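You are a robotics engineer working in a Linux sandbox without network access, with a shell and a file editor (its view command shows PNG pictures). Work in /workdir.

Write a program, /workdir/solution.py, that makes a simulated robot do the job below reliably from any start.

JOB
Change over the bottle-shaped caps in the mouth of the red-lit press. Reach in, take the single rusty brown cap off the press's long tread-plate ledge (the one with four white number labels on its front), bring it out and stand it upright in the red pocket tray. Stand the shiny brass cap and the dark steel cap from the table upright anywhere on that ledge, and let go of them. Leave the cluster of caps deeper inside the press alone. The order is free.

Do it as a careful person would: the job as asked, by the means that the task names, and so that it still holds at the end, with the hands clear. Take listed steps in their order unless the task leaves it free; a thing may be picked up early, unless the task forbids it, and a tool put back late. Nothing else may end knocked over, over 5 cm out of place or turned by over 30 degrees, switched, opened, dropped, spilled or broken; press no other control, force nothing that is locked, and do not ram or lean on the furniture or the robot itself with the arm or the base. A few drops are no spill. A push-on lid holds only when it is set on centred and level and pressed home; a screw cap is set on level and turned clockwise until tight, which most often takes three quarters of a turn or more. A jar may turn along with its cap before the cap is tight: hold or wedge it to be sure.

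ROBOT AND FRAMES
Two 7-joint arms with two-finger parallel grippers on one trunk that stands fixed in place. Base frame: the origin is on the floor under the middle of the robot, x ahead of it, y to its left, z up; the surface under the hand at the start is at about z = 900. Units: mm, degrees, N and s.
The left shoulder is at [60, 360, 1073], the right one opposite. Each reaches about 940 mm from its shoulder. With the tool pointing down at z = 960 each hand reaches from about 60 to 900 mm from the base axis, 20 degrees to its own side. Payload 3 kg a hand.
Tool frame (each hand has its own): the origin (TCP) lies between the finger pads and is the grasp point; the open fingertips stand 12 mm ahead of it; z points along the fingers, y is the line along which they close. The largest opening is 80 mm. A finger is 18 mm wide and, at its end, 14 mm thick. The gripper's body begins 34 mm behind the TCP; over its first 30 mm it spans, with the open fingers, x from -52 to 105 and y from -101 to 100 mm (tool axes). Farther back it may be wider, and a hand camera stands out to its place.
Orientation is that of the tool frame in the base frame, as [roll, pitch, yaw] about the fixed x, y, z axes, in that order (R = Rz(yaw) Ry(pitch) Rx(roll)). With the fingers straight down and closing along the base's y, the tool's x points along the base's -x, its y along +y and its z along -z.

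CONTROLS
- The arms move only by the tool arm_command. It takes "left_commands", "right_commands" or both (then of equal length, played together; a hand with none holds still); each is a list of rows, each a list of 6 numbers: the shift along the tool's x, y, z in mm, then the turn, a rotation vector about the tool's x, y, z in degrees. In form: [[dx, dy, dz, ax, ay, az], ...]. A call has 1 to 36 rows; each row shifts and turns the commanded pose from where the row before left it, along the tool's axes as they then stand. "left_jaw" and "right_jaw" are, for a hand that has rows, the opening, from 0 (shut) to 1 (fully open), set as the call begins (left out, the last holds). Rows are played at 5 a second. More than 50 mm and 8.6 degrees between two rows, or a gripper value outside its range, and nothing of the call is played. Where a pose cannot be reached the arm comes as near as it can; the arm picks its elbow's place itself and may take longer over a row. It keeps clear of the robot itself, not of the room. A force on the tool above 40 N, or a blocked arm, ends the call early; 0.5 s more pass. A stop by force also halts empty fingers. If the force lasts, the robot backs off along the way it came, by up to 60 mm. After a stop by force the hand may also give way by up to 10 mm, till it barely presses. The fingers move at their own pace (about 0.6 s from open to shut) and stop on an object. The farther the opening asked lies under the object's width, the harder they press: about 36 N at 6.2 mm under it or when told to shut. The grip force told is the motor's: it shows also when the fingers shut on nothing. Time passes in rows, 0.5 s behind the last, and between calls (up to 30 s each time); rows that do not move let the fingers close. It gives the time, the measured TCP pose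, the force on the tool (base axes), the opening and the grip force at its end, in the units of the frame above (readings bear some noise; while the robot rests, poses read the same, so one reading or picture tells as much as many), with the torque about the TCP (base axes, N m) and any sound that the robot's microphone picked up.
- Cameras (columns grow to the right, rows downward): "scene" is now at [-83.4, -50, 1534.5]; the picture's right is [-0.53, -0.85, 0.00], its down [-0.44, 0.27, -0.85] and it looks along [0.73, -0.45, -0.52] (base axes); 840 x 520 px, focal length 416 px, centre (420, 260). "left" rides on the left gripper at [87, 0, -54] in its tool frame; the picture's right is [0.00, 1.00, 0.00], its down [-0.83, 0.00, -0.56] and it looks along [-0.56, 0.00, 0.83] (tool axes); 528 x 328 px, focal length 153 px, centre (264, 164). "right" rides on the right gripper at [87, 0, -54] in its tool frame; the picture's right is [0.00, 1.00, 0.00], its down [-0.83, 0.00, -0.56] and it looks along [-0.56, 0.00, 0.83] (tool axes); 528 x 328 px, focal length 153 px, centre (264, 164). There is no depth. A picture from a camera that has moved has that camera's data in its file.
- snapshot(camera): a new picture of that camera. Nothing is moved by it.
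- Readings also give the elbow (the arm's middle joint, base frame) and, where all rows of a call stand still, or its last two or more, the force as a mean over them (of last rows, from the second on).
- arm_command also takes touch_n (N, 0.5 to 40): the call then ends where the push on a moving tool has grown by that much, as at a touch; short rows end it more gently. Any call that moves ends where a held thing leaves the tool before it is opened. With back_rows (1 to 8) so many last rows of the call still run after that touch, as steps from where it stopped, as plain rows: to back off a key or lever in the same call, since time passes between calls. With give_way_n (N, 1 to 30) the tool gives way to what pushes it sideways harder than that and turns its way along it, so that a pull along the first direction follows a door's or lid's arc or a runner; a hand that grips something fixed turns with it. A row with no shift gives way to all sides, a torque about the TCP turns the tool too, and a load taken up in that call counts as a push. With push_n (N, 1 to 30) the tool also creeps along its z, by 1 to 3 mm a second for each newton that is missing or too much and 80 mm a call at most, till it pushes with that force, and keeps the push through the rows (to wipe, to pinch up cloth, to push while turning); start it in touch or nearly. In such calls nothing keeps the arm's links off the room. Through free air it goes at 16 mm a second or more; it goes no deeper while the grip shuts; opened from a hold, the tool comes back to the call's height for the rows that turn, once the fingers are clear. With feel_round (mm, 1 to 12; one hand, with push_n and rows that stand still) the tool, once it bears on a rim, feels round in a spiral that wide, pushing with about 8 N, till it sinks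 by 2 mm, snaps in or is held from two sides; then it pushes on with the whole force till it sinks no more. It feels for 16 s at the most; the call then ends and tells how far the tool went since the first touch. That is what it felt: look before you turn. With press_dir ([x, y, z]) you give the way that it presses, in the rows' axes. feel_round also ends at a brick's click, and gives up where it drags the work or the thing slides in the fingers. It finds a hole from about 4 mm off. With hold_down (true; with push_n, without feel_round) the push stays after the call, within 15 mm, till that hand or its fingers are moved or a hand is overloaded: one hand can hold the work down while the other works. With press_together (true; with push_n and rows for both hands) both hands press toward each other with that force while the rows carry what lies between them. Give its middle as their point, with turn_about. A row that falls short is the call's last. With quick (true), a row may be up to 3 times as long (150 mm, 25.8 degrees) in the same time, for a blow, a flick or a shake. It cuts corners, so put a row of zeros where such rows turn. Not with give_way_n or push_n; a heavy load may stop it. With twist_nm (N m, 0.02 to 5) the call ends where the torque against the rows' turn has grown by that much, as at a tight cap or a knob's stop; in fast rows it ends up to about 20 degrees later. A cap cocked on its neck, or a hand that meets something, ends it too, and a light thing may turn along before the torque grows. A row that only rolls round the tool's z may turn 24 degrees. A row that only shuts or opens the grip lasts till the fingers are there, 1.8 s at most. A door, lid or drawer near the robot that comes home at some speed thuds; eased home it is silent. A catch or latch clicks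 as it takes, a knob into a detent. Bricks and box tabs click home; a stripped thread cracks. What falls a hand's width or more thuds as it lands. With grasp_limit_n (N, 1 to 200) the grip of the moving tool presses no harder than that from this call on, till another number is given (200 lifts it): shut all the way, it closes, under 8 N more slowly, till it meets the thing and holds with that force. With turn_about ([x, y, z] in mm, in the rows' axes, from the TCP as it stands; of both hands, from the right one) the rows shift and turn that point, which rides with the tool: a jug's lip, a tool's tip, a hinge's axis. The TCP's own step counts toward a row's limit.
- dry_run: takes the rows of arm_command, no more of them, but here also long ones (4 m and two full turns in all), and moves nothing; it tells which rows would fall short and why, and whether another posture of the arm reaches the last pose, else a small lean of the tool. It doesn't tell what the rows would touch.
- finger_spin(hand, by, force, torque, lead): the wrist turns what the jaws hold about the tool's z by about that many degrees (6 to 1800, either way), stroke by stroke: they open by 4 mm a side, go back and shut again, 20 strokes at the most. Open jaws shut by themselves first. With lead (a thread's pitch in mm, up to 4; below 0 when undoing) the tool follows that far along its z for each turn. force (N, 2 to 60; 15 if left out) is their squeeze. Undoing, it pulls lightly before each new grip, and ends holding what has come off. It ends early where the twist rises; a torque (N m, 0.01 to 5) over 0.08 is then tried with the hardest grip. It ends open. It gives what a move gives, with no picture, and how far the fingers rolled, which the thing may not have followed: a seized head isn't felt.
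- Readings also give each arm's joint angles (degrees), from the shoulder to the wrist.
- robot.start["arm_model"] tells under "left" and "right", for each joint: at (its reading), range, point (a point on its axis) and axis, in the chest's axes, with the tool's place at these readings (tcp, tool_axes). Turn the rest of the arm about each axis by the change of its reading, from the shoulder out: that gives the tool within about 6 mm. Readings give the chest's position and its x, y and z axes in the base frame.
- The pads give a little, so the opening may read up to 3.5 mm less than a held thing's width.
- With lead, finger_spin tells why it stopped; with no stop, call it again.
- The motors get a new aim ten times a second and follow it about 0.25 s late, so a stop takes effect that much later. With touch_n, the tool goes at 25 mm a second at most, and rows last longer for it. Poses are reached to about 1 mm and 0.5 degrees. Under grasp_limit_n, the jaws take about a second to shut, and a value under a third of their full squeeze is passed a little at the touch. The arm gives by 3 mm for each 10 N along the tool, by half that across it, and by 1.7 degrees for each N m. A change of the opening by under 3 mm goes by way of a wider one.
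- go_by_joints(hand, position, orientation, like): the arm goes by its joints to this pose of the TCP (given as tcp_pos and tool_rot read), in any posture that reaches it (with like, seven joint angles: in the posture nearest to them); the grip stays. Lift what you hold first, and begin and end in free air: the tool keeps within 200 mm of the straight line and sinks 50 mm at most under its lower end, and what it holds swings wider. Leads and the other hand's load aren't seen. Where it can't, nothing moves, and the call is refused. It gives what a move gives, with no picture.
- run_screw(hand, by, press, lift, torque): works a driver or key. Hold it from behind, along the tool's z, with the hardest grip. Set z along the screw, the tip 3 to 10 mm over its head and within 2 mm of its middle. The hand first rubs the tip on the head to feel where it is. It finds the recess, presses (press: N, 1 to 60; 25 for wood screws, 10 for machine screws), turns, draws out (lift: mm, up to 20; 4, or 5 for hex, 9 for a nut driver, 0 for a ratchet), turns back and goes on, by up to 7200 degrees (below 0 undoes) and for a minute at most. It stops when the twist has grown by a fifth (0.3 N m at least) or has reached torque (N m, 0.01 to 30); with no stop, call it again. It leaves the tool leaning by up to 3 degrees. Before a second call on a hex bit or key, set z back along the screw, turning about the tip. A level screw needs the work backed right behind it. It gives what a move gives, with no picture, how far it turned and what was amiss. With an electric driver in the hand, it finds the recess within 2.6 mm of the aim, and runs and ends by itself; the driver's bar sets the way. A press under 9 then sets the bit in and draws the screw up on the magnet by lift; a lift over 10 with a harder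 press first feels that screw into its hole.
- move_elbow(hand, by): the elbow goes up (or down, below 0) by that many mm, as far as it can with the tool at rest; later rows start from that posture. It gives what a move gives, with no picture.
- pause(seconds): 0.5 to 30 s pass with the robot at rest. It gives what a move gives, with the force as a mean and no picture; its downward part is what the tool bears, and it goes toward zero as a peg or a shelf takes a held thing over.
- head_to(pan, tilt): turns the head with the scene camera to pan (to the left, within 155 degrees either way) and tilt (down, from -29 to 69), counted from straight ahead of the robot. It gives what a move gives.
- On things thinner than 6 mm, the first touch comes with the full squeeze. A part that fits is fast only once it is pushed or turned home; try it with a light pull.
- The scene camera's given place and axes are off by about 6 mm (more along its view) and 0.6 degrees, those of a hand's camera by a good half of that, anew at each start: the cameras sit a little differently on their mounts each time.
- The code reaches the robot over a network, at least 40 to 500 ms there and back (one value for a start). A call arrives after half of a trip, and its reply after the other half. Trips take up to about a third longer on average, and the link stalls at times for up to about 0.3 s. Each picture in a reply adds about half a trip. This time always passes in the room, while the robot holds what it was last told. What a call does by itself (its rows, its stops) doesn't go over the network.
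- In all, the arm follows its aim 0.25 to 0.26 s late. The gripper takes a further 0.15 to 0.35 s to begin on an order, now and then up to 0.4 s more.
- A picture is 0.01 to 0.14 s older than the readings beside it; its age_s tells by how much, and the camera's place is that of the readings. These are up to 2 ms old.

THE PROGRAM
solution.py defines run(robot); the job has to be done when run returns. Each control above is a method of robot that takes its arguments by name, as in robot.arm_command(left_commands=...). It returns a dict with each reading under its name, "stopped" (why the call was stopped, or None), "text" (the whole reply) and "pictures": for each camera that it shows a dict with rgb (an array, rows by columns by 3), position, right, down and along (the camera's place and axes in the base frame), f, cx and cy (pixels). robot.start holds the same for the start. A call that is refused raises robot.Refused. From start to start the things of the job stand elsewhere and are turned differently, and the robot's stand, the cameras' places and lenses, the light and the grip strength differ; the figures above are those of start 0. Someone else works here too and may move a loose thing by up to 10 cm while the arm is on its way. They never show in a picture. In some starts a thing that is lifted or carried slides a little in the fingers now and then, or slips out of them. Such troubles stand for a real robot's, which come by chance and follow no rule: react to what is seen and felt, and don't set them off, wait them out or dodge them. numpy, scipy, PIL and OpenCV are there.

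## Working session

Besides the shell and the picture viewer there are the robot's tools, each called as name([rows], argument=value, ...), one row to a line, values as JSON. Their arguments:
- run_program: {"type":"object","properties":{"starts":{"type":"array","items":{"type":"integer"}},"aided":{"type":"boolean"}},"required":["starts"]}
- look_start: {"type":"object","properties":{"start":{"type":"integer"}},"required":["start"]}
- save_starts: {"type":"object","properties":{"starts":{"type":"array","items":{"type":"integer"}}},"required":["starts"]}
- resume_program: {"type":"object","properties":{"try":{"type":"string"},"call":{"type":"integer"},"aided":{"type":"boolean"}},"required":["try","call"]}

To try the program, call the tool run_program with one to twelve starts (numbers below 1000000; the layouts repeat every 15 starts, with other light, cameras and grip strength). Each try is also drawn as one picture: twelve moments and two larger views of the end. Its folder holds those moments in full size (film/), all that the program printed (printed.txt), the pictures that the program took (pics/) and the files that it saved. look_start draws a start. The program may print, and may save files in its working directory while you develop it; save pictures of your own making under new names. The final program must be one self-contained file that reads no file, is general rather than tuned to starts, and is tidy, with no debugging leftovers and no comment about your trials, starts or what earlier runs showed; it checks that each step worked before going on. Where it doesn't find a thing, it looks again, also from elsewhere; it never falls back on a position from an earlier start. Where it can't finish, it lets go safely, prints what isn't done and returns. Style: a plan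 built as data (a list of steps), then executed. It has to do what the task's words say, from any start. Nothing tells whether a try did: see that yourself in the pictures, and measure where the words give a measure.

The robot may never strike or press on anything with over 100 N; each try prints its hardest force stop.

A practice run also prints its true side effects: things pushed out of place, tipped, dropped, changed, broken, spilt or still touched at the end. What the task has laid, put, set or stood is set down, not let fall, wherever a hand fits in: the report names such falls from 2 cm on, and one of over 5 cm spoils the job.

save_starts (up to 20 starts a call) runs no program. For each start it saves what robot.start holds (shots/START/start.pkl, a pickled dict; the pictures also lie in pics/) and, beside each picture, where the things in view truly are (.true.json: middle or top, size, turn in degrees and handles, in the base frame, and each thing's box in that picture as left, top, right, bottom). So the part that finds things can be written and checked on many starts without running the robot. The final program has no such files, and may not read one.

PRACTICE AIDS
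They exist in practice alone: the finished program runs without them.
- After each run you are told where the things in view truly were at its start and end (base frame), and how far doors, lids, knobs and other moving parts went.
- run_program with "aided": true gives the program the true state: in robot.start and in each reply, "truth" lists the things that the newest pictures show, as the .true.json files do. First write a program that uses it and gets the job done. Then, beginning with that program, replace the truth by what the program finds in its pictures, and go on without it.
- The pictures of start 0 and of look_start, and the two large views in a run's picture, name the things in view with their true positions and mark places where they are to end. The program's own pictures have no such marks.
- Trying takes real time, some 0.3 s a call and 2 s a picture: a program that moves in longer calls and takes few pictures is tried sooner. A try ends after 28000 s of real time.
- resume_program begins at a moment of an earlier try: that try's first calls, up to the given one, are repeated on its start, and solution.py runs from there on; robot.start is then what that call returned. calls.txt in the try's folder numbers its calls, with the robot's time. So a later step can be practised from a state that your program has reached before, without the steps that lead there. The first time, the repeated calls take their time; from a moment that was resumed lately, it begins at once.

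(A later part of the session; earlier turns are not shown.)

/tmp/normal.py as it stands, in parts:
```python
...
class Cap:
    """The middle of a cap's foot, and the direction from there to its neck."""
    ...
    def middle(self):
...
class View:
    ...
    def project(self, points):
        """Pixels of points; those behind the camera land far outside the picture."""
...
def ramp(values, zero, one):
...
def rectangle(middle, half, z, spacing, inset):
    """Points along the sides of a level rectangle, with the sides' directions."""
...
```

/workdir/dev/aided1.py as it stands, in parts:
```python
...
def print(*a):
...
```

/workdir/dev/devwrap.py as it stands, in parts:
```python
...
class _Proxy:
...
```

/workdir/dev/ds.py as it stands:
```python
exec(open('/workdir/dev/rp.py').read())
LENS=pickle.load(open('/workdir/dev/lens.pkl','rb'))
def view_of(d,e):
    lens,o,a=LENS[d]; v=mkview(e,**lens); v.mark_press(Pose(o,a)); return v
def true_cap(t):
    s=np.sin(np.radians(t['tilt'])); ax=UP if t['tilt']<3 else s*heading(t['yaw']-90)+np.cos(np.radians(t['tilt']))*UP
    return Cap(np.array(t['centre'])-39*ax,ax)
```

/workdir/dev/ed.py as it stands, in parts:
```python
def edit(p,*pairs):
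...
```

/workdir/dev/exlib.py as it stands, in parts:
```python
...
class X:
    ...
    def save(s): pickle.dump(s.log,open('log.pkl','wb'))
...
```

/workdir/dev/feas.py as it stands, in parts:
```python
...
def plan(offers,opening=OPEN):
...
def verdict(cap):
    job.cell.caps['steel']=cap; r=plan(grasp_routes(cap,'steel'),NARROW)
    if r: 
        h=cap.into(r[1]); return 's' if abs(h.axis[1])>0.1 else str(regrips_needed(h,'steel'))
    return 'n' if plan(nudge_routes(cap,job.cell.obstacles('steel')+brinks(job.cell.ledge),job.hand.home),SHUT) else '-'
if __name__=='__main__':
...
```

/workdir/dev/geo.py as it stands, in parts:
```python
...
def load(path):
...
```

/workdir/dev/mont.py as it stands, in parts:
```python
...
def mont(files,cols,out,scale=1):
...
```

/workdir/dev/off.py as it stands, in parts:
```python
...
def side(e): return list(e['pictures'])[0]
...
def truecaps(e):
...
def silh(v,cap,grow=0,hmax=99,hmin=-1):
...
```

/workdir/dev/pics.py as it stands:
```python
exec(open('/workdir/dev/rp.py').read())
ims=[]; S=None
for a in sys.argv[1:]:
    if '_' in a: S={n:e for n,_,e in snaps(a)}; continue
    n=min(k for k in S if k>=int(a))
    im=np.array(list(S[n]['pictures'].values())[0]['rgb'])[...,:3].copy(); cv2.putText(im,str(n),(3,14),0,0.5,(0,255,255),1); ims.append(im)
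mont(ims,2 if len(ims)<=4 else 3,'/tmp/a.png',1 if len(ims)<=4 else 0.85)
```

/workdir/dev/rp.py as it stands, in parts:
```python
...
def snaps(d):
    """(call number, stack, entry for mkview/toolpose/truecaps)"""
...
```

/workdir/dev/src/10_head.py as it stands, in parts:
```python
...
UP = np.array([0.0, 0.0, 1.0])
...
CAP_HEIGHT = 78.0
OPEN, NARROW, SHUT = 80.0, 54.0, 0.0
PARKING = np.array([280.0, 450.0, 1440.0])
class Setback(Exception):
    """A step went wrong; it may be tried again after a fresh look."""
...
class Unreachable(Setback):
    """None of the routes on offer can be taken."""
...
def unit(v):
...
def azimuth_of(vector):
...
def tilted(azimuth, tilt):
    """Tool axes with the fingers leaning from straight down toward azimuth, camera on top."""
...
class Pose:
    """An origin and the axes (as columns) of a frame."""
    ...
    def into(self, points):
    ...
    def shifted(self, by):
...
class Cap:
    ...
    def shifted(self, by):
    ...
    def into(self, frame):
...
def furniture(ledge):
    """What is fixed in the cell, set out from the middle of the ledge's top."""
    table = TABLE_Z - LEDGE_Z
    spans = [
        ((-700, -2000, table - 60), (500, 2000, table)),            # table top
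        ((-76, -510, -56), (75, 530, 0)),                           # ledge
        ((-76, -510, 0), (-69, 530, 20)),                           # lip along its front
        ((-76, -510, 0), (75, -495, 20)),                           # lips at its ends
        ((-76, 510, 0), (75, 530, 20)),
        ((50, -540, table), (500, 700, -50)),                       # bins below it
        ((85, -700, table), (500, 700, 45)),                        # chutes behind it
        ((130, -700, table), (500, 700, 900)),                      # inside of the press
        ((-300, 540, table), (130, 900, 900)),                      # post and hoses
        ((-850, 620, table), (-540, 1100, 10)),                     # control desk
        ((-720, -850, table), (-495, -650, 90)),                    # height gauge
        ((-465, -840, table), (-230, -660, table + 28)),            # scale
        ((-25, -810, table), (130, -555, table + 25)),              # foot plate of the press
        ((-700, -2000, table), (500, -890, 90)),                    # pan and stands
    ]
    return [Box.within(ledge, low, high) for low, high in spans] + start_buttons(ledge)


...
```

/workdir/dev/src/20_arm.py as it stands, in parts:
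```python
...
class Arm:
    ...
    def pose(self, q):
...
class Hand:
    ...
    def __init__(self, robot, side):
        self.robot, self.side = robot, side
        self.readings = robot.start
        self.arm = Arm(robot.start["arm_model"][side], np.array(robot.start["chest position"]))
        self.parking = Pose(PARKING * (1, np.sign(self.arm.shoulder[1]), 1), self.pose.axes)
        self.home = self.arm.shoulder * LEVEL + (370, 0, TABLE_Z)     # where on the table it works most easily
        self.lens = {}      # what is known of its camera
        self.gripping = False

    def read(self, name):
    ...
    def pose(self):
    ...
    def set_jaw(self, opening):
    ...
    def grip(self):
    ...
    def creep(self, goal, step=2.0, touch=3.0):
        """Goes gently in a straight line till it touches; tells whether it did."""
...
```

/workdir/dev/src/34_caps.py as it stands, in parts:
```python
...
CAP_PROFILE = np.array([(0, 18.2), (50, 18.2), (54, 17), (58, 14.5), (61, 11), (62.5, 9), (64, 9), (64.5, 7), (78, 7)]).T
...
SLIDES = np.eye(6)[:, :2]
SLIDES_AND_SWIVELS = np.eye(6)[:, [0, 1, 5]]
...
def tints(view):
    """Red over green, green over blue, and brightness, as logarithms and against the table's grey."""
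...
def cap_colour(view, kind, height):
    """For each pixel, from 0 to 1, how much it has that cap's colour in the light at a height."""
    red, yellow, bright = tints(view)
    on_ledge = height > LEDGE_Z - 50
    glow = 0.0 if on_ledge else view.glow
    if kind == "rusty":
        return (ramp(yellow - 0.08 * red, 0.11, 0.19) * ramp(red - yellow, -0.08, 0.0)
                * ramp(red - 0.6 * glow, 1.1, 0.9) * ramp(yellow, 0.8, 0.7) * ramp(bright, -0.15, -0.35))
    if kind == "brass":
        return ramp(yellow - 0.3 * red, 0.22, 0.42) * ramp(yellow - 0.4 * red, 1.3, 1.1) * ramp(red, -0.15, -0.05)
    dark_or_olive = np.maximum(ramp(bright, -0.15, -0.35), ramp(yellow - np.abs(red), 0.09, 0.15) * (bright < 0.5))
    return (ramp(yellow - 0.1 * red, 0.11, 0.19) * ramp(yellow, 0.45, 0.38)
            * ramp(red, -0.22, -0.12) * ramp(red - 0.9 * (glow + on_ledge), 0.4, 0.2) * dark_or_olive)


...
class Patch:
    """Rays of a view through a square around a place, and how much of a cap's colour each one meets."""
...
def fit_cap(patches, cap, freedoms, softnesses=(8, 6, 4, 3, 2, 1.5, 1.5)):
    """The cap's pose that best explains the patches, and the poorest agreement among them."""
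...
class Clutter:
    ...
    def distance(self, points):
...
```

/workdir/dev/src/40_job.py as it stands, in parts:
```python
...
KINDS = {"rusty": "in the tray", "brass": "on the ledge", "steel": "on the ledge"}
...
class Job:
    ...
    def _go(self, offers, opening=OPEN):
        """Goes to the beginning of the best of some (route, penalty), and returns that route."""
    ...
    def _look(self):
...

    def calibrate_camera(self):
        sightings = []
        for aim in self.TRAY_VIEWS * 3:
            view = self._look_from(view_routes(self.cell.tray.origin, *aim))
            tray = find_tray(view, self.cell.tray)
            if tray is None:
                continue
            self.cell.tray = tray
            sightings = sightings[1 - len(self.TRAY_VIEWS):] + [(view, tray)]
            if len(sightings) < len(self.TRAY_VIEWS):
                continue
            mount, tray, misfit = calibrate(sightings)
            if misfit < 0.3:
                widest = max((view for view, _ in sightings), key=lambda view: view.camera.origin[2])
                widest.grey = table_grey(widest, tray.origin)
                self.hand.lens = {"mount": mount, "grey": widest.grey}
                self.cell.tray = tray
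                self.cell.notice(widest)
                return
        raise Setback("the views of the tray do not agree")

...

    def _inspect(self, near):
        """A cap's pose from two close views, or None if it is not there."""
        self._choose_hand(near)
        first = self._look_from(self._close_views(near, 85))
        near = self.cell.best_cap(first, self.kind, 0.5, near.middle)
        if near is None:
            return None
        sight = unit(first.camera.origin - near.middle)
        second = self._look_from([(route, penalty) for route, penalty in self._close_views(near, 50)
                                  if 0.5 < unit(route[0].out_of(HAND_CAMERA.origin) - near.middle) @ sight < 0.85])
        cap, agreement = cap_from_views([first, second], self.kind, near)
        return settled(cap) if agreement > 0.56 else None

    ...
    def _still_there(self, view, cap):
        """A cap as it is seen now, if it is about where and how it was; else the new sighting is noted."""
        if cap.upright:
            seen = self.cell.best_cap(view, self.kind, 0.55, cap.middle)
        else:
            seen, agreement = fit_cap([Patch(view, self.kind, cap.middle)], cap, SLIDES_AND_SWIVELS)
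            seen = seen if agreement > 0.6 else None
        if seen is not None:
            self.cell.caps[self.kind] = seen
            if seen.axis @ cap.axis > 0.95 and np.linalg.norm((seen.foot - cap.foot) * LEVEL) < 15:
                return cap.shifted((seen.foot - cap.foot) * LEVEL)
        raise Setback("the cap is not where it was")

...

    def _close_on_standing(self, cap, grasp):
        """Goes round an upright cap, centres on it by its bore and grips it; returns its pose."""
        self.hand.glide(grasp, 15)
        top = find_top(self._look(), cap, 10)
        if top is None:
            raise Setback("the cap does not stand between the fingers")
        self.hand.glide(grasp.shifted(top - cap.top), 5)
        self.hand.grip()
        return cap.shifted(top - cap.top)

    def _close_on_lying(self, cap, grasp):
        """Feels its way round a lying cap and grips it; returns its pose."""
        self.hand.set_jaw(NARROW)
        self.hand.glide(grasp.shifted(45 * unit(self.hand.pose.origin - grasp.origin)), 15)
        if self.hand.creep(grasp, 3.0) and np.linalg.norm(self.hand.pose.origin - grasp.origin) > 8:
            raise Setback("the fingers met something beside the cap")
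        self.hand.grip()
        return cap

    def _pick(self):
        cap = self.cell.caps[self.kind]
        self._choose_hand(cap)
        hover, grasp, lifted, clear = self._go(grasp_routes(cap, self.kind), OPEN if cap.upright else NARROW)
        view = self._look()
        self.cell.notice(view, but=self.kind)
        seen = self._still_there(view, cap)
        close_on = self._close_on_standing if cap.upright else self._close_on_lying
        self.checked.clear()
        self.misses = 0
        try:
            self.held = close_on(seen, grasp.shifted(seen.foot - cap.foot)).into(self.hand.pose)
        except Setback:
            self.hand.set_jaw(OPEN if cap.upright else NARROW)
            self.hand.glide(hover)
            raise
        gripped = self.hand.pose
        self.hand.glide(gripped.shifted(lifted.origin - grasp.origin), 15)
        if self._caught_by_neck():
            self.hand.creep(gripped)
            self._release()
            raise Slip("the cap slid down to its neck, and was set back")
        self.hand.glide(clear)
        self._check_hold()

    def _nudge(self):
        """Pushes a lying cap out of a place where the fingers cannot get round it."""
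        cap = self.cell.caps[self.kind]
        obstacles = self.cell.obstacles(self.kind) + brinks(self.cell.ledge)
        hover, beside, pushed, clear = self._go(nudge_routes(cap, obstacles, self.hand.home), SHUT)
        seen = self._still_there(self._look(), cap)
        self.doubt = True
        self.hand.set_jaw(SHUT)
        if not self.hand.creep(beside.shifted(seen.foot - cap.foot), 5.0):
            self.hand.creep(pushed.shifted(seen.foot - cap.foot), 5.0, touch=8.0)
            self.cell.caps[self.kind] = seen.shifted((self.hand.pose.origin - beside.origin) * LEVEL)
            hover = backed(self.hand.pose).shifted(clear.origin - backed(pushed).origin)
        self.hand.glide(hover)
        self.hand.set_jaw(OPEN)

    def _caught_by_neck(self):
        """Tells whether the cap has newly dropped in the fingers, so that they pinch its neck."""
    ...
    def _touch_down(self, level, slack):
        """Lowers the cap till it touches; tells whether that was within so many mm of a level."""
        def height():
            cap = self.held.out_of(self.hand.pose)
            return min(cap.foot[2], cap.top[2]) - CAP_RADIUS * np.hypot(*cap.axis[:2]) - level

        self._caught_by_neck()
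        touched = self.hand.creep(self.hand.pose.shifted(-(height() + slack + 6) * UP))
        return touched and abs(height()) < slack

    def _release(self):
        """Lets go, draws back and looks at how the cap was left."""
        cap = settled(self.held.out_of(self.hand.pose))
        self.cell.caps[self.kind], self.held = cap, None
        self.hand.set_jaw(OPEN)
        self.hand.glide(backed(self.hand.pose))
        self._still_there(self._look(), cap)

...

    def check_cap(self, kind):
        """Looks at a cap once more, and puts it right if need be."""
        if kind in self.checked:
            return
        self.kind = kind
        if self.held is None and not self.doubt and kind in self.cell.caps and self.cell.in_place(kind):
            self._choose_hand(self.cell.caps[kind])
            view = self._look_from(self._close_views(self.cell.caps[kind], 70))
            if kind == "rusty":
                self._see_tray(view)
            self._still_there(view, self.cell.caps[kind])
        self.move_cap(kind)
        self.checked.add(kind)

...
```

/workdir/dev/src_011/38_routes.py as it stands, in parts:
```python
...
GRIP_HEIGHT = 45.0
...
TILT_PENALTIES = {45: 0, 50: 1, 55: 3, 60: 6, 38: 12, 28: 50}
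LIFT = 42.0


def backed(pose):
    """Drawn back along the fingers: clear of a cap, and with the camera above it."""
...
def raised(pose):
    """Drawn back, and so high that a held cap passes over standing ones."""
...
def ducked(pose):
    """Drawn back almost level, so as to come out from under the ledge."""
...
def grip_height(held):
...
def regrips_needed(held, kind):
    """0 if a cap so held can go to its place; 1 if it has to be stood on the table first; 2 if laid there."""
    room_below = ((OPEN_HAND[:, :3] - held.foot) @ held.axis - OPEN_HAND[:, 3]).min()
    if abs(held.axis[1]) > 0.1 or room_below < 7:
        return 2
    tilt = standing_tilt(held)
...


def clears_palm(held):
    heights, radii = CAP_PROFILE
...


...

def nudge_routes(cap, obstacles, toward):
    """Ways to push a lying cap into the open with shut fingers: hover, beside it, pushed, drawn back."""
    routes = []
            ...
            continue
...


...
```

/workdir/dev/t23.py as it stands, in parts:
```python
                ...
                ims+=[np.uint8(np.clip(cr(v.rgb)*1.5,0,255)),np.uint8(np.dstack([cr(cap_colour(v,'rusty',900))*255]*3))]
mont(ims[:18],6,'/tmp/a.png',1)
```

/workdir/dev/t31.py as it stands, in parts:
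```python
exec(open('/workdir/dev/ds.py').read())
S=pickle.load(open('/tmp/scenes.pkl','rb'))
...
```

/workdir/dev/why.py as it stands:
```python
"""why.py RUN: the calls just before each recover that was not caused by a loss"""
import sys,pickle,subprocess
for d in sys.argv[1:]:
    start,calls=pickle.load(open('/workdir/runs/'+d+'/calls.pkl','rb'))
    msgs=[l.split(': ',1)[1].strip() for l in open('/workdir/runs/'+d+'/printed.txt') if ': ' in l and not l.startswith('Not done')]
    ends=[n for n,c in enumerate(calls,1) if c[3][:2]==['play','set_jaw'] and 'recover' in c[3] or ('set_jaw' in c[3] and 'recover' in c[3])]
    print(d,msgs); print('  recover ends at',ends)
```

```bash
cd /workdir/dev; cat > t32.py <<'P'
exec(open('/workdir/dev/ds.py').read())
# agreement at the true pose, for every close, unheld view of a cap
rows=[]
for d in LENS:
    if d<'010': continue
    lens,o,a=LENS[d]
    for n,st,e in snaps(d):
        if side(e)!=('left' if o[1]>300 else 'right') or 'calibrate_camera' in st or not any(x in st for x in('_inspect','_pick','_release','check_cap')) or '_close_on_standing' in st or '_check_hold' in st: continue
        v=None
        for k,t in truecaps(e).items():
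            c=true_cap(t); v=v or view_of(d,e)
            if np.linalg.norm(v.camera.origin-c.middle)>300 or np.linalg.norm(v.project(c.middle)-[264,130])>70 or 10<t['tilt']<85: continue
            p=Patch(v,k,c.middle); cs=[c] if t['tilt']<10 else [c,Cap(c.top,-c.axis)]
            c=max(cs,key=p.agreement); f,ag=fit_cap([p],c,SLIDES if t['tilt']<10 else SLIDES_AND_SWIVELS)
            x,y=v.project(c.middle).astype(int); m=cap_colour(v,k,c.middle[2]); r,ye,b=tints(v); s=silh(v,c,-3,hmax=50)
            crop=lambda im: cv2.resize(im[max(y-36,0):y+36,x-36:x+36],(144,144))
            rows.append((ag,d,n,k,t['tilt'],np.linalg.norm(f.middle-c.middle),[np.percentile(q[s],[20,50,80]).round(2) for q in(r,ye,b)],np.vstack([crop(np.uint8(np.clip(v.rgb*1.3,0,255))),crop(np.uint8(m*255))[...,None].repeat(3,2)])))
rows.sort(key=lambda r:r[0]); 
for k in KINDS: print(k,len([r for r in rows if r[3]==k]),np.percentile([r[0] for r in rows if r[3]==k],[0,2,10,50]).round(2))
for r in rows[:20]: print(round(r[0],2),*r[1:5],round(r[5],1),*r[6])
mont([r[7] for r in rows[:20]],10,'/tmp/a.png',1)
P
time python t32.py
```

```text
rusty 186 [0.58 0.69 0.89 0.94]
brass 268 [0.69 0.84 0.9  0.92]
steel 325 [0.6  0.73 0.79 0.87]
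0.58 014_start126 164 rusty 90 2.5 [0.41 0.51 0.56] [0.25 0.35 0.42] [-0.57 -0.22 -0.09]
0.6 014_start126 173 rusty 90 3.2 [0.36 0.49 0.54] [0.21 0.33 0.4 ] [-0.84 -0.27 -0.09]
0.6 014_start131 143 steel 0 1.8 [0.02 0.05 0.08] [0.07 0.09 0.19] [-0.72 -0.13  0.74]
0.63 014_start126 120 rusty 90 4.8 [0.44 0.52 0.57] [0.28 0.36 0.42] [-1.1  -0.22 -0.08]
0.66 014_start126 199 rusty 90 2.4 [0.35 0.49 0.55] [0.21 0.33 0.4 ] [-0.88 -0.31 -0.13]
0.69 013_start112 90 steel 0 2.1 [0.01 0.04 0.06] [0.08 0.1  0.21] [-0.7  -0.19  0.29]
0.69 010_start4 61 steel 0 1.7 [0.02 0.03 0.07] [0.07 0.1  0.21] [-1.02 -0.48  0.48]
0.69 014_start120 102 brass 90 3.8 [0.13 0.29 0.38] [0.55 0.87 1.  ] [-0.51 -0.24  0.54]
0.69 013_start4 63 steel 0 1.5 [0.02 0.03 0.09] [0.06 0.1  0.21] [-0.96 -0.37  0.49]
0.7 014_start131 149 steel 0 1.6 [0.04 0.05 0.11] [0.08 0.1  0.18] [-0.67 -0.07  0.19]
0.7 014_start126 143 rusty 90 3.5 [0.44 0.52 0.57] [0.28 0.36 0.42] [-1.15 -0.25 -0.12]
0.71 014_start120 98 brass 90 2.4 [0.14 0.31 0.39] [0.62 0.82 0.94] [-0.45 -0.17  0.53]
0.72 013_start112 95 steel 0 1.0 [0.02 0.04 0.09] [0.08 0.09 0.2 ] [-0.81 -0.14  0.09]
0.73 014_start131 132 steel 0 2.3 [0.02 0.04 0.06] [0.07 0.11 0.22] [-0.8  -0.36  0.66]
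0.74 014_start126 232 steel 0 0.6 [0.02 0.03 0.07] [0.07 0.12 0.25] [-0.66 -0.29  0.73]
0.74 014_start120 95 brass 90 3.9 [0.3  0.37 0.41] [0.81 0.9  1.01] [-0.54 -0.33  0.12]
0.75 013_start112 73 steel 0 1.5 [0.02 0.03 0.07] [0.08 0.1  0.21] [-0.67  0.    0.32]
0.75 013_start4 69 steel 0 0.2 [0.02 0.04 0.09] [0.08 0.1  0.21] [-0.72 -0.09  0.14]
0.75 013_start115 81 steel 0 1.7 [0.04 0.05 0.08] [0.09 0.12 0.24] [-0.67 -0.4   0.58]
0.76 013_start4 94 steel 0 2.2 [0.06 0.11 0.14] [0.08 0.13 0.25] [-0.97 -0.72  0.3 ]
real	0m42.187s
user	0m35.501s
sys	0m6.679s
```

View /tmp/a.png

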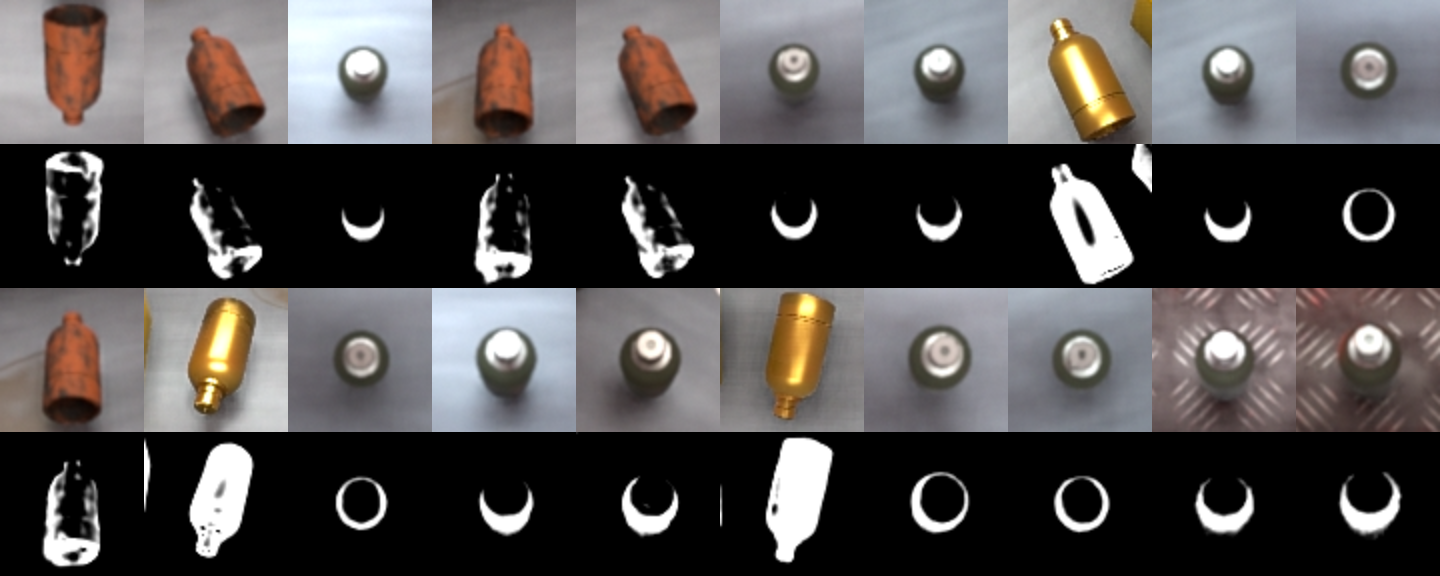

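```bash
cd /workdir/dev; python - <<'P'
exec(open('/workdir/dev/ed.py').read())
edit('34_caps.py',("* ramp(yellow, 0.8, 0.7) * ramp(bright, -0.15, -0.35))","* ramp(yellow, 0.8, 0.7) * ramp(bright - 0.5 * red, -0.2, -0.4))"))
edit('10_head.py',("OPEN, NARROW, SHUT = 80.0, 54.0, 0.0","OPEN, SHUT = 80.0, 0.0"))
s=open('src/38_routes.py').read()
a=s.index('def clears_palm'); b=s.index('def nudge_routes')
new='''def fits_in_hand(held, opening):
    """Tells whether a cap so placed clears the palm, and the fingers as they go round it."""
    heights, radii = CAP_PROFILE
    nearest_palm = (held.foot[2] + heights * held.axis[2] - radii * np.hypot(*held.axis[:2])).min()
    pad_edges = np.array(list(product((-9, 9), (-opening / 2, opening / 2), range(-30, 13, 6))))
    return nearest_palm > -31 and held.distance(pad_edges).min() > 3


def squared(held):
    """A cap turns square to the fingers as they close on it."""
    axis = unit(held.axis * (1, 0, 1))
    return Cap((held.foot + grip_height(held) * (held.axis - axis)) * (1, 0, 1), axis)


def standing_grasps(cap):
    """Tool poses round an upright cap, as (pose, penalty)."""
    return [(Pose(cap.foot + GRIP_HEIGHT * cap.axis, tilted(azimuth, tilt)), penalty)
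            for azimuth, (tilt, penalty) in product(range(0, 360, 10), TILT_PENALTIES.items())]


def lying_grasps(cap, kind, skew, opening):
    """Tool poses round a lying cap, askew to it by so many degrees, as (pose, penalty)."""
    grasps = []
    turns = {way + side * skew for way in (0, 180) for side in (-1, 1)}
    tilts = range(-20, 61, 8) if skew else range(-28, 61, 4)
    for turn, tilt, height, above in product(sorted(turns), tilts, (49, 38, 26, 14), (1, 5)):
        grasp = Pose(cap.foot + height * cap.axis + above * UP, tilted(azimuth_of(cap.axis) + turn, tilt))
        held = cap.into(grasp)
        if fits_in_hand(held, opening) and (not skew or 20 < height < 45):
            regrips = regrips_needed(squared(held), kind)
            grasps.append((grasp, 45 * regrips + 0.3 * abs(tilt) * (regrips == 2) + 2.5 * above + 9 * (height < 20)))
    return grasps


def grasp_routes(grasps):
    """Ways to pick a cap up with one of some (pose, penalty): hover, grasp, lift, draw back."""
    high = [([backed(grasp), grasp, grasp.shifted(LIFT * UP), raised(grasp)], penalty) for grasp, penalty in grasps]
    low = [([ducked(grasp), grasp, grasp.shifted(12 * UP), ducked(grasp)], penalty + 70)
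           for grasp, penalty in grasps if grasp.axes[2, 0] > 0.45]
    return high + low


'''
open('src/38_routes.py','w').write(s[:a]+new+s[b:])
edit('38_routes.py',
("    if abs(held.axis[1]) > 0.1 or room_below < 7:","    if room_below < 7:"),
("LIFT = 42.0\n","LYING_OPENINGS = {0: 54.0, 15: 62.0, 25: 70.0, 35: OPEN, 45: OPEN}    # by the skew of the fingers to the cap\nLIFT = 42.0\n"))
edit('40_job.py',
('''    def _close_on_lying(self, cap, grasp):
        """Feels its way round a lying cap and grips it; returns its pose."""
        self.hand.set_jaw(NARROW)
''','''    def _close_on_lying(self, cap, grasp, opening):
        """Feels its way round a lying cap and grips it; returns its pose."""
        self.hand.set_jaw(opening)
'''),
('''    def _pick(self):
''','''    def _go_to_grasp(self, cap):
        """Goes to where the best grasp of a cap begins; returns its route, and the opening that it needs."""
        if cap.upright:
            return self._go(grasp_routes(standing_grasps(cap))), OPEN
        for skew, opening in LYING_OPENINGS.items():
            with suppress(Unreachable):
                return self._go(grasp_routes(lying_grasps(cap, self.kind, skew, opening)), opening), opening
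        raise Unreachable("the fingers cannot get round the cap")

    def _pick(self):
'''),
("""        hover, grasp, lifted, clear = self._go(grasp_routes(cap, self.kind), OPEN if cap.upright else NARROW)
""","""        (hover, grasp, lifted, clear), opening = self._go_to_grasp(cap)
"""),
("""        close_on = self._close_on_standing if cap.upright else self._close_on_lying
""","""        aim = grasp.shifted(seen.foot - cap.foot)
"""),
("""            self.held = close_on(seen, grasp.shifted(seen.foot - cap.foot)).into(self.hand.pose)
        except Setback:
            self.hand.set_jaw(OPEN if cap.upright else NARROW)
""","""            self.held = self._close_on_standing(seen, aim) if cap.upright else self._close_on_lying(seen, aim, opening)
        except Setback:
            self.hand.set_jaw(opening)
"""),
('''        """Goes round an upright cap, centres on it by its bore and grips it; returns its pose."""''',
 '''        """Goes round an upright cap, centres on it by its bore and grips it; returns its pose in the hand."""'''),
("""        return cap.shifted(top - cap.top)

    def _close_on_lying""","""        return cap.shifted(top - cap.top).into(self.hand.pose)

    def _close_on_lying"""),
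('''        """Feels its way round a lying cap and grips it; returns its pose."""''','''        """Feels its way round a lying cap and grips it; returns its pose in the hand."""'''),
("""        self.hand.grip()
        return cap

""","""        self.hand.grip()
        return squared(cap.into(self.hand.pose))

"""),
("np.linalg.norm(self.hand.pose.origin - grasp.origin) > 8:\n            raise Setback(\"the fingers met","np.linalg.norm(self.hand.pose.origin - grasp.origin) > 5:\n            raise Setback(\"the fingers met"),
("""        touched = self.hand.creep(self.hand.pose.shifted(-(height() + slack + 6) * UP))
""","""        touched = self.hand.creep(self.hand.pose.shifted(-(height() + slack + 6) * UP))
        self._caught_by_neck()
"""),
("""        self._still_there(self._look(), cap)

    def _put_in_tray""","""        if cap.upright:
            self._still_there(self._look(), cap)

    def _put_in_tray"""),
('"""Lets go, draws back and looks at how the cap was left."""','"""Lets go and draws back; a cap that should stand is looked at."""'))
s=open('feas.py').read()
s=s.replace("""r=plan(grasp_routes(cap,'steel'),NARROW)
    if r: 
        h=cap.into(r[1]); return 's' if abs(h.axis[1])>0.1 else str(regrips_needed(h,'steel'))
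""","""r=None
    for skew,opening in LYING_OPENINGS.items():
        r=plan(grasp_routes(lying_grasps(cap,'steel',skew,opening)),opening)
        if r: return (str(regrips_needed(squared(cap.into(r[1])),'steel'))+(f's{skew}' if skew else '')+"'"*int(r[1].origin[2]-cap.middle[2]>3)).ljust(5)
""").replace("return 'n' if","return 'n    ' if").replace("else '-'","else '-    '")
open('feas.py','w').write(s)
P
grep -n NARROW src/*.py; ./build.sh dev; (python t32.py | head -8) & python feas.py "[(-450,100,900),(-300,-255,900),(-200,0,900),(-100,0,900),(0,0,900),(35,0,900),(-20,-200,1166),(-48,-200,1166),(40,-200,1166)]"; wait
```

```text
1745 lines
rusty 186 [0.8  0.86 0.89 0.94]
brass 268 [0.69 0.84 0.9  0.92]
steel 325 [0.6  0.73 0.79 0.87]
0.6 014_start131 143 steel 0 1.8 [0.02 0.05 0.08] [0.07 0.09 0.19] [-0.72 -0.13  0.74]
0.69 013_start112 90 steel 0 2.1 [0.01 0.04 0.06] [0.08 0.1  0.21] [-0.7  -0.19  0.29]
0.69 010_start4 61 steel 0 1.7 [0.02 0.03 0.07] [0.07 0.1  0.21] [-1.02 -0.48  0.48]
0.69 014_start120 102 brass 90 3.8 [0.13 0.29 0.38] [0.55 0.87 1.  ] [-0.51 -0.24  0.54]
0.69 013_start4 63 steel 0 1.5 [0.02 0.03 0.09] [0.06 0.1  0.21] [-0.96 -0.37  0.49]
by the sponge n     3.721383810043335
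(array([ 478.05, -122.36,  920.2 ]), array([561.16, -70.43, 920.2 ]), array([-0.,  0., -1.]))
-450 100 900 0     0     2     0     1     0     0     0     0     0     0     0     view True
-300 -255 900 0     2     -     -     2s25' 2     2     2     2s35' -     -     2     view True
-200 0 900 2     2     2     0     0     0     0     0'    1     0     2     2     view True
-100 0 900 2     2     2     2s15  0     0     0     0     0     2s15  2     2     view True
0 0 900 2     2     2s25  -     2s25' 0     0     0     2s25' -     2s25  2     view True
35 0 900 2     2'    -     -     -     -     -     -     -     -     -     2'    view True
-20 -200 1166 2     2     2s25' n     2s15  0     0     0     2'    n     2s15' 2     view True
-48 -200 1166 2     2s25  -     n     -     2'    1     2'    -     n     2s35  2s25  view True
40 -200 1166 2     2     2s25  n     2s35  2'    0     2     2s25  n     2s35  2'    view True
231.60551047325134
```

```bash
cd /workdir/dev; L=$(cd ../runs; ls -d 00[89]* 01* | while read d; do [ -f $d/calls.pkl ] && echo $d; done); python drops.py $L > /tmp/drops.txt 2>&1; grep -c LOST /tmp/drops.txt; python - <<'P'
import re,numpy as np,cv2
rows=[];lost=None
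for l in open('/tmp/drops.txt'):
    m=re.search(r'LOST .* at ledge\+ \[(.*?)\]',l)
    if m: lost=[float(x) for x in m.group(1).split()]
    m=re.search(r'landed at ledge\+ \[(.*?)\] z (\S+) tilt (\S+) yaw (\S+)',l)
    if m: rows.append((*lost,*[float(x) for x in m.group(1).split()],float(m.group(2)),float(m.group(3)),float(m.group(4))))
im=np.full((900,1500,3),255,np.uint8)
P=lambda x,y:(int(700-y*0.9),int(100-x*1.0))
def rect(x0,y0,x1,y1,c): cv2.rectangle(im,P(x0,y0),P(x1,y1),c,1)
rect(-700,-890,58,620,(0,0,0)); rect(-76,-510,75,530,(255,0,0)); rect(-25,-810,130,-555,(0,0,0))
for y in(-255,255): rect(-408,y-38,-332,y+38,(0,160,0))
for r in rows:
    c=(0,0,255) if r[5]>1100 else (255,120,0) if r[5]>921 else (0,0,0)
    cv2.line(im,P(r[0],r[1]),P(r[3],r[4]),(210,210,210),1); d=39*np.array([np.cos(np.radians(r[7]-90)),np.sin(np.radians(r[7]-90))])*(r[6]>30)
    cv2.line(im,P(r[3]-d[0],r[4]-d[1]),P(r[3]+d[0],r[4]+d[1]),c,5)
from PIL import Image; Image.fromarray(im).save('/tmp/a.png'); print(len(rows))
P
```

```text
78
78
```

View /tmp/a.png

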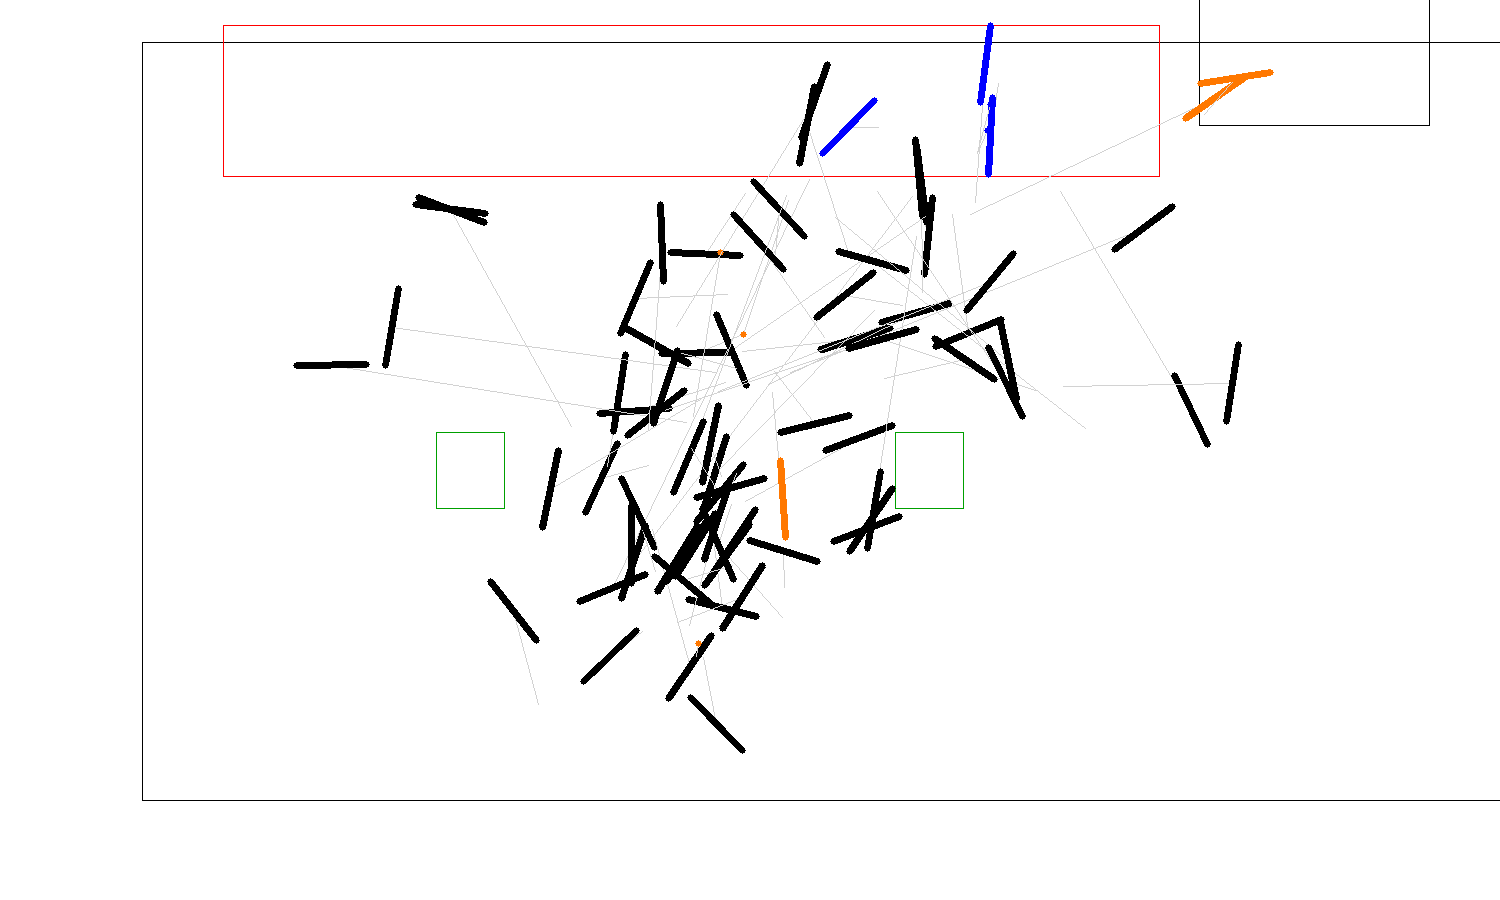

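```bash
cd /workdir/dev; python lg.py 014_start121 90 135 steel | cut -c1-120 | grep -v "^.*arm set_jaw<rec"; python pics.py 014_start121 103 107 110 114 124 128
```

```text
91 go_ search<locate [780, -280, 1320] 79.5 
93 SNAP search<locate ('stock', [907, -622, 934], 90, -148.0)
94 go_ search<locate [787, -36, 1321] 79.5 
96 SNAP search<locate ('stock', [907, -622, 934], 90, -148.0)
97 go_ search<locate [746, -92, 1313] 79.5 
98 go_ search<locate [702, -177, 1320] 79.5 
99 go_ search<locate [670, -468, 1010] 79.5 
101 SNAP search<locate ('stock', [907, -622, 934], 90, -148.0)
102 go_ inspect<search<locate [736, -617, 1029] 79.5 
103 go_ inspect<search<locate [826, -663, 1017] 79.5 
105 SNAP inspect<search<locate ('stock', [907, -622, 934], 90, -148.0)
106 go_ inspect<search<locate [646, -685, 1153] 79.5 
107 go_ inspect<search<locate [731, -536, 1057] 79.5 
108 go_ inspect<search<locate [810, -536, 977] 79.5 
110 SNAP inspect<search<locate ('stock', [907, -622, 934], 90, -148.0)
111 go_ pick [721, -552, 1065] 79.5 
112 go_ pick [814, -587, 1004] 79.5 
114 SNAP pick ('stock', [907, -622, 934], 90, -148.0)
115 arm set_jaw<close_on_lying<pick [815, -586, 1003] 53.7 
116 arm glide<close_on_lying<pick [860, -601, 970] 53.7 
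117 arm creep<close_on_lying<pick [890, -609, 947] 53.7 stopped in row 15 (r
118 arm set_jaw<grip<close_on_lying [890, -609, 948] 0.0 
119 arm set_jaw<pick [890, -609, 948] 54.3 
120 arm glide<pick [814, -588, 1004] 54.3 
121 arm glide<recover [816, -586, 1004] 54.3 
123 go_ inspect<locate [759, -604, 1035] 79.8 
124 go_ inspect<locate [803, -620, 1036] 79.8 
126 SNAP inspect<locate ('stock', [927, -645, 934], 90, -172.0)
127 go_ inspect<locate [742, -576, 957] 79.8 
128 go_ inspect<locate [751, -539, 985] 79.8 
129 go_ inspect<locate [861, -512, 953] 79.8 
131 SNAP inspect<locate ('stock', [927, -645, 934], 90, -172.0)
132 arm glide<recover [862, -513, 953] 79.8 
134 go_ inspect<locate [689, -578, 972] 79.8 
135 go_ inspect<locate [816, -603, 1015] 79.8 
```

View /tmp/a.png

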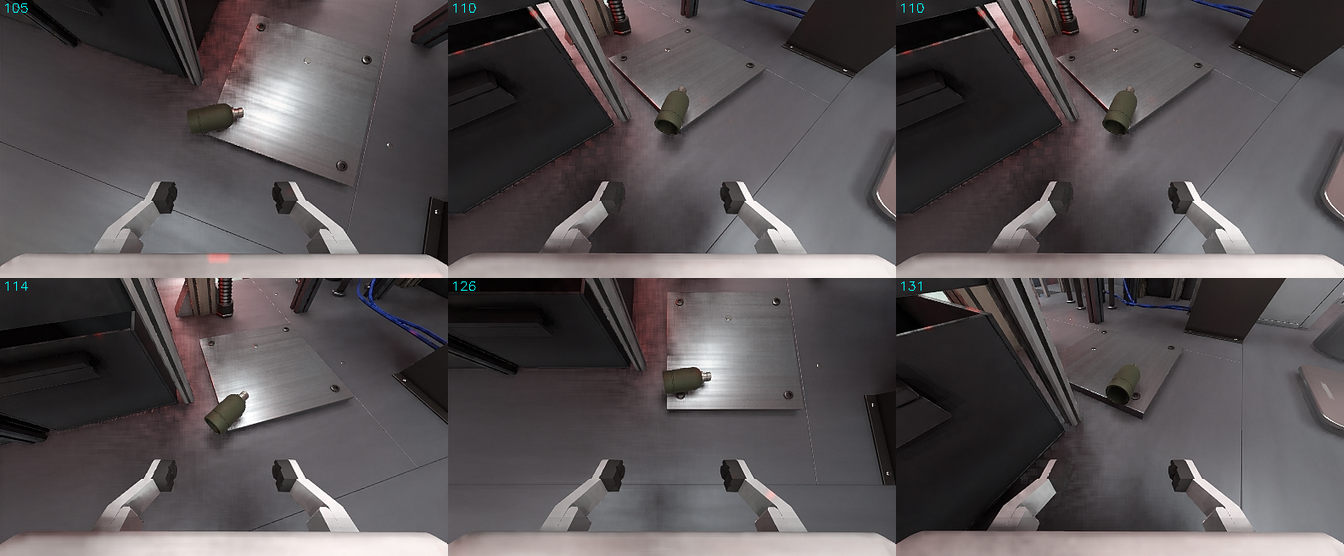

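```bash
cd /workdir/dev; cat devwrap.py; sed -n 86,94p ../runs/014_start121/calls.txt | cut -c1-150
```

```text
# ---- development wrapper: records every call
import pickle as _pickle, time as _time, traceback as _tb
_run = run
class _Proxy:
    def __init__(s, robot): s.r = robot; s.start = robot.start; s.Refused = robot.Refused; s.calls = []; s.log = open('log.txt', 'w'); s.clock = 0
    def __getattr__(s, name):
        def call(**kw):
            import sys
            f = sys._getframe(1); st = []
            while f and len(st) < 7: st.append(f.f_code.co_name); f = f.f_back
            try: o = getattr(s.r, name)(**kw)
            except s.r.Refused as e:
                s.calls.append((name, kw, 'refused', st)); print(len(s.calls), name, 'REFUSED', e, file=s.log, flush=True); raise
            s.calls.append((name, kw, o, st)); s.clock = o.get('clock', s.clock)
            side = kw.get('hand') or kw.get('camera') or ('left' if 'left_commands' in kw else 'right')
            print(len(s.calls), s.clock, name, '<'.join(x for x in st if x not in ('play', 'run', 'carry_out', '<genexpr>', '<module>')), o.get(side + '_tcp_pos', ''), o.get(side + '_grip_width', ''), o.get('stopped') or '', file=s.log, flush=True)
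            return o
        return call
def run(robot):
    p = _Proxy(robot); t = _time.process_time()
    try: _run(p)
    finally:
        _pickle.dump((robot.start, p.calls), open('calls.pkl', 'wb')); print('cpu', round(_time.process_time() - t), 'clock', p.clock)
86 143.3 s pause
87 143.4 s snapshot
88 146.7 s go_by_joints
89 149.4 s go_by_joints
90 151.6 s arm_command
91 153.6 s go_by_joints
92 154.7 s pause
93 154.9 s snapshot
94 157.8 s go_by_joints
```

```bash
cd /workdir/dev; python - <<'P'
s=open('devwrap.py').read()
s=s.replace("""    p = _Proxy(robot); t = _time.process_time()
""","""    p = _Proxy(robot); t = _time.process_time()
    if robot.start.get('clock', 0) > 1:     # resumed: bring the arms to a start posture
        base = _pickle.load(open('/workdir/shots/0/start.pkl', 'rb'))
        for side in ('right', 'left'):
            if robot.start[side + '_tcp_pos'][2] < 1400:
                o = robot.go_by_joints(hand=side, position=[330, -420 if side == 'right' else 420, 1400], orientation=[180, 0, 180], like=[4, -33, -7, 101, -4, 112, -3])
        p.start = {**base, **o, **robot.snapshot(camera='scene')}
""").replace("_pickle.dump((robot.start, p.calls)","_pickle.dump((p.start, p.calls)")
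open('devwrap.py','w').write(s)
exec(open('/workdir/dev/ed.py').read())
edit('20_arm.py',("np.sign(self.arm.shoulder[1]), 1), self.pose.axes)","np.sign(self.arm.shoulder[1]), 1), tilted(180, 0))"))
edit('10_head.py',("((-25, -810, table), (130, -555, table + 25)),","((-25, -810, table), (130, -555, table + 18)),"))
P
./build.sh dev
```

```text
1751 lines
```

resume_program(try="014_start121", call=90, aided=true)

```text
start 121: the program ran to its end; ended at 656 s after 269 calls; force stops 1, the hardest at 40 N; side effects: none; picture: runs/018_start121/film.png
truly, at the start (base frame, mm): rusty cap middle [892.0, -364.0, 1205.0], turned -46.0 degrees; pocket tray middle [317.0, -380.0, 915.0], turned -90.0 degrees; brass master cap middle [322.0, -202.0, 939.0], turned 148.0 degrees; tread plate ledge top [905.0, -50.0, 1166.0], turned -90.0 degrees; stock steel cap middle [347.0, 22.0, 939.0], turned 49.0 degrees; right start button middle [535.0, -305.0, 962.0], slid to -0.0 (shut 0.0, open 4.0)
truly, at the end (base frame, mm): rusty cap middle [345.0, -451.0, 945.0], turned 145.0 degrees; pocket tray middle [316.0, -385.0, 915.0], turned -90.0 degrees; brass master cap middle [884.0, -352.0, 1205.0], turned -77.0 degrees; tread plate ledge top [905.0, -50.0, 1166.0], turned -90.0 degrees; stock steel cap middle [885.0, -201.0, 1205.0], turned -157.0 degrees; right start button middle [535.0, -305.0, 962.0], slid to -0.0 (shut 0.0, open 4.0); pocket tray middle [515.0, -510.0, 915.0], turned -93.0 degrees; scouring sponge middle [497.0, -160.0, 916.0]
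truly, parts that move: right start button slides from 0 (shut) to 4 (open) mm: -0 at the start, -0 to -0 on the way, -0 at the end; gauge plunger slides from 0 (shut) to 32 (open) mm: -0 at the start, -0 to -0 on the way, -0 at the end; parts scale tare button slides from 0 (shut) to 2 (open) mm: -0 at the start, -0 to -0 on the way, -0 at the end; right pin carriage slides from 0 (shut) to 485 (open) mm: 215 at the start, 215 to 215 on the way, 215 at the end; left start button slides from 0 (shut) to 4 (open) mm: -0 at the start, -0 to -0 on the way, -0 at the end; ring lift switch turns from 0 (shut) to 60 (open) degrees: 0 at the start, 0 to 0 on the way, 0 at the end; left pin carriage slides from 0 (shut) to 485 (open) mm: 0 at the start, 0 to 0 on the way, 0 at the end
calibrate the hand's camera on the tray: stopped (right hand): the force on the tool passed its limit at 40 N (the readings are from after the stop); the commanded pose is now the measured one
stand the steel cap on the ledge: the arm finds no way there
stand the steel cap on the ledge: the arm finds no way there
stand the steel cap on the ledge: the arm finds no way there
stand the steel cap on the ledge: the arm finds no way there
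stand the steel cap on the ledge: the arm finds no way there
check the steel cap: the fingers are empty
check the steel cap: the fingers are empty
check the steel cap: the arm finds no way there
check the steel cap: the arm finds no way there
check the steel cap: the arm finds no way there
Not done: the brass cap is not known to stand on the ledge
cpu 69 clock 655.8
```

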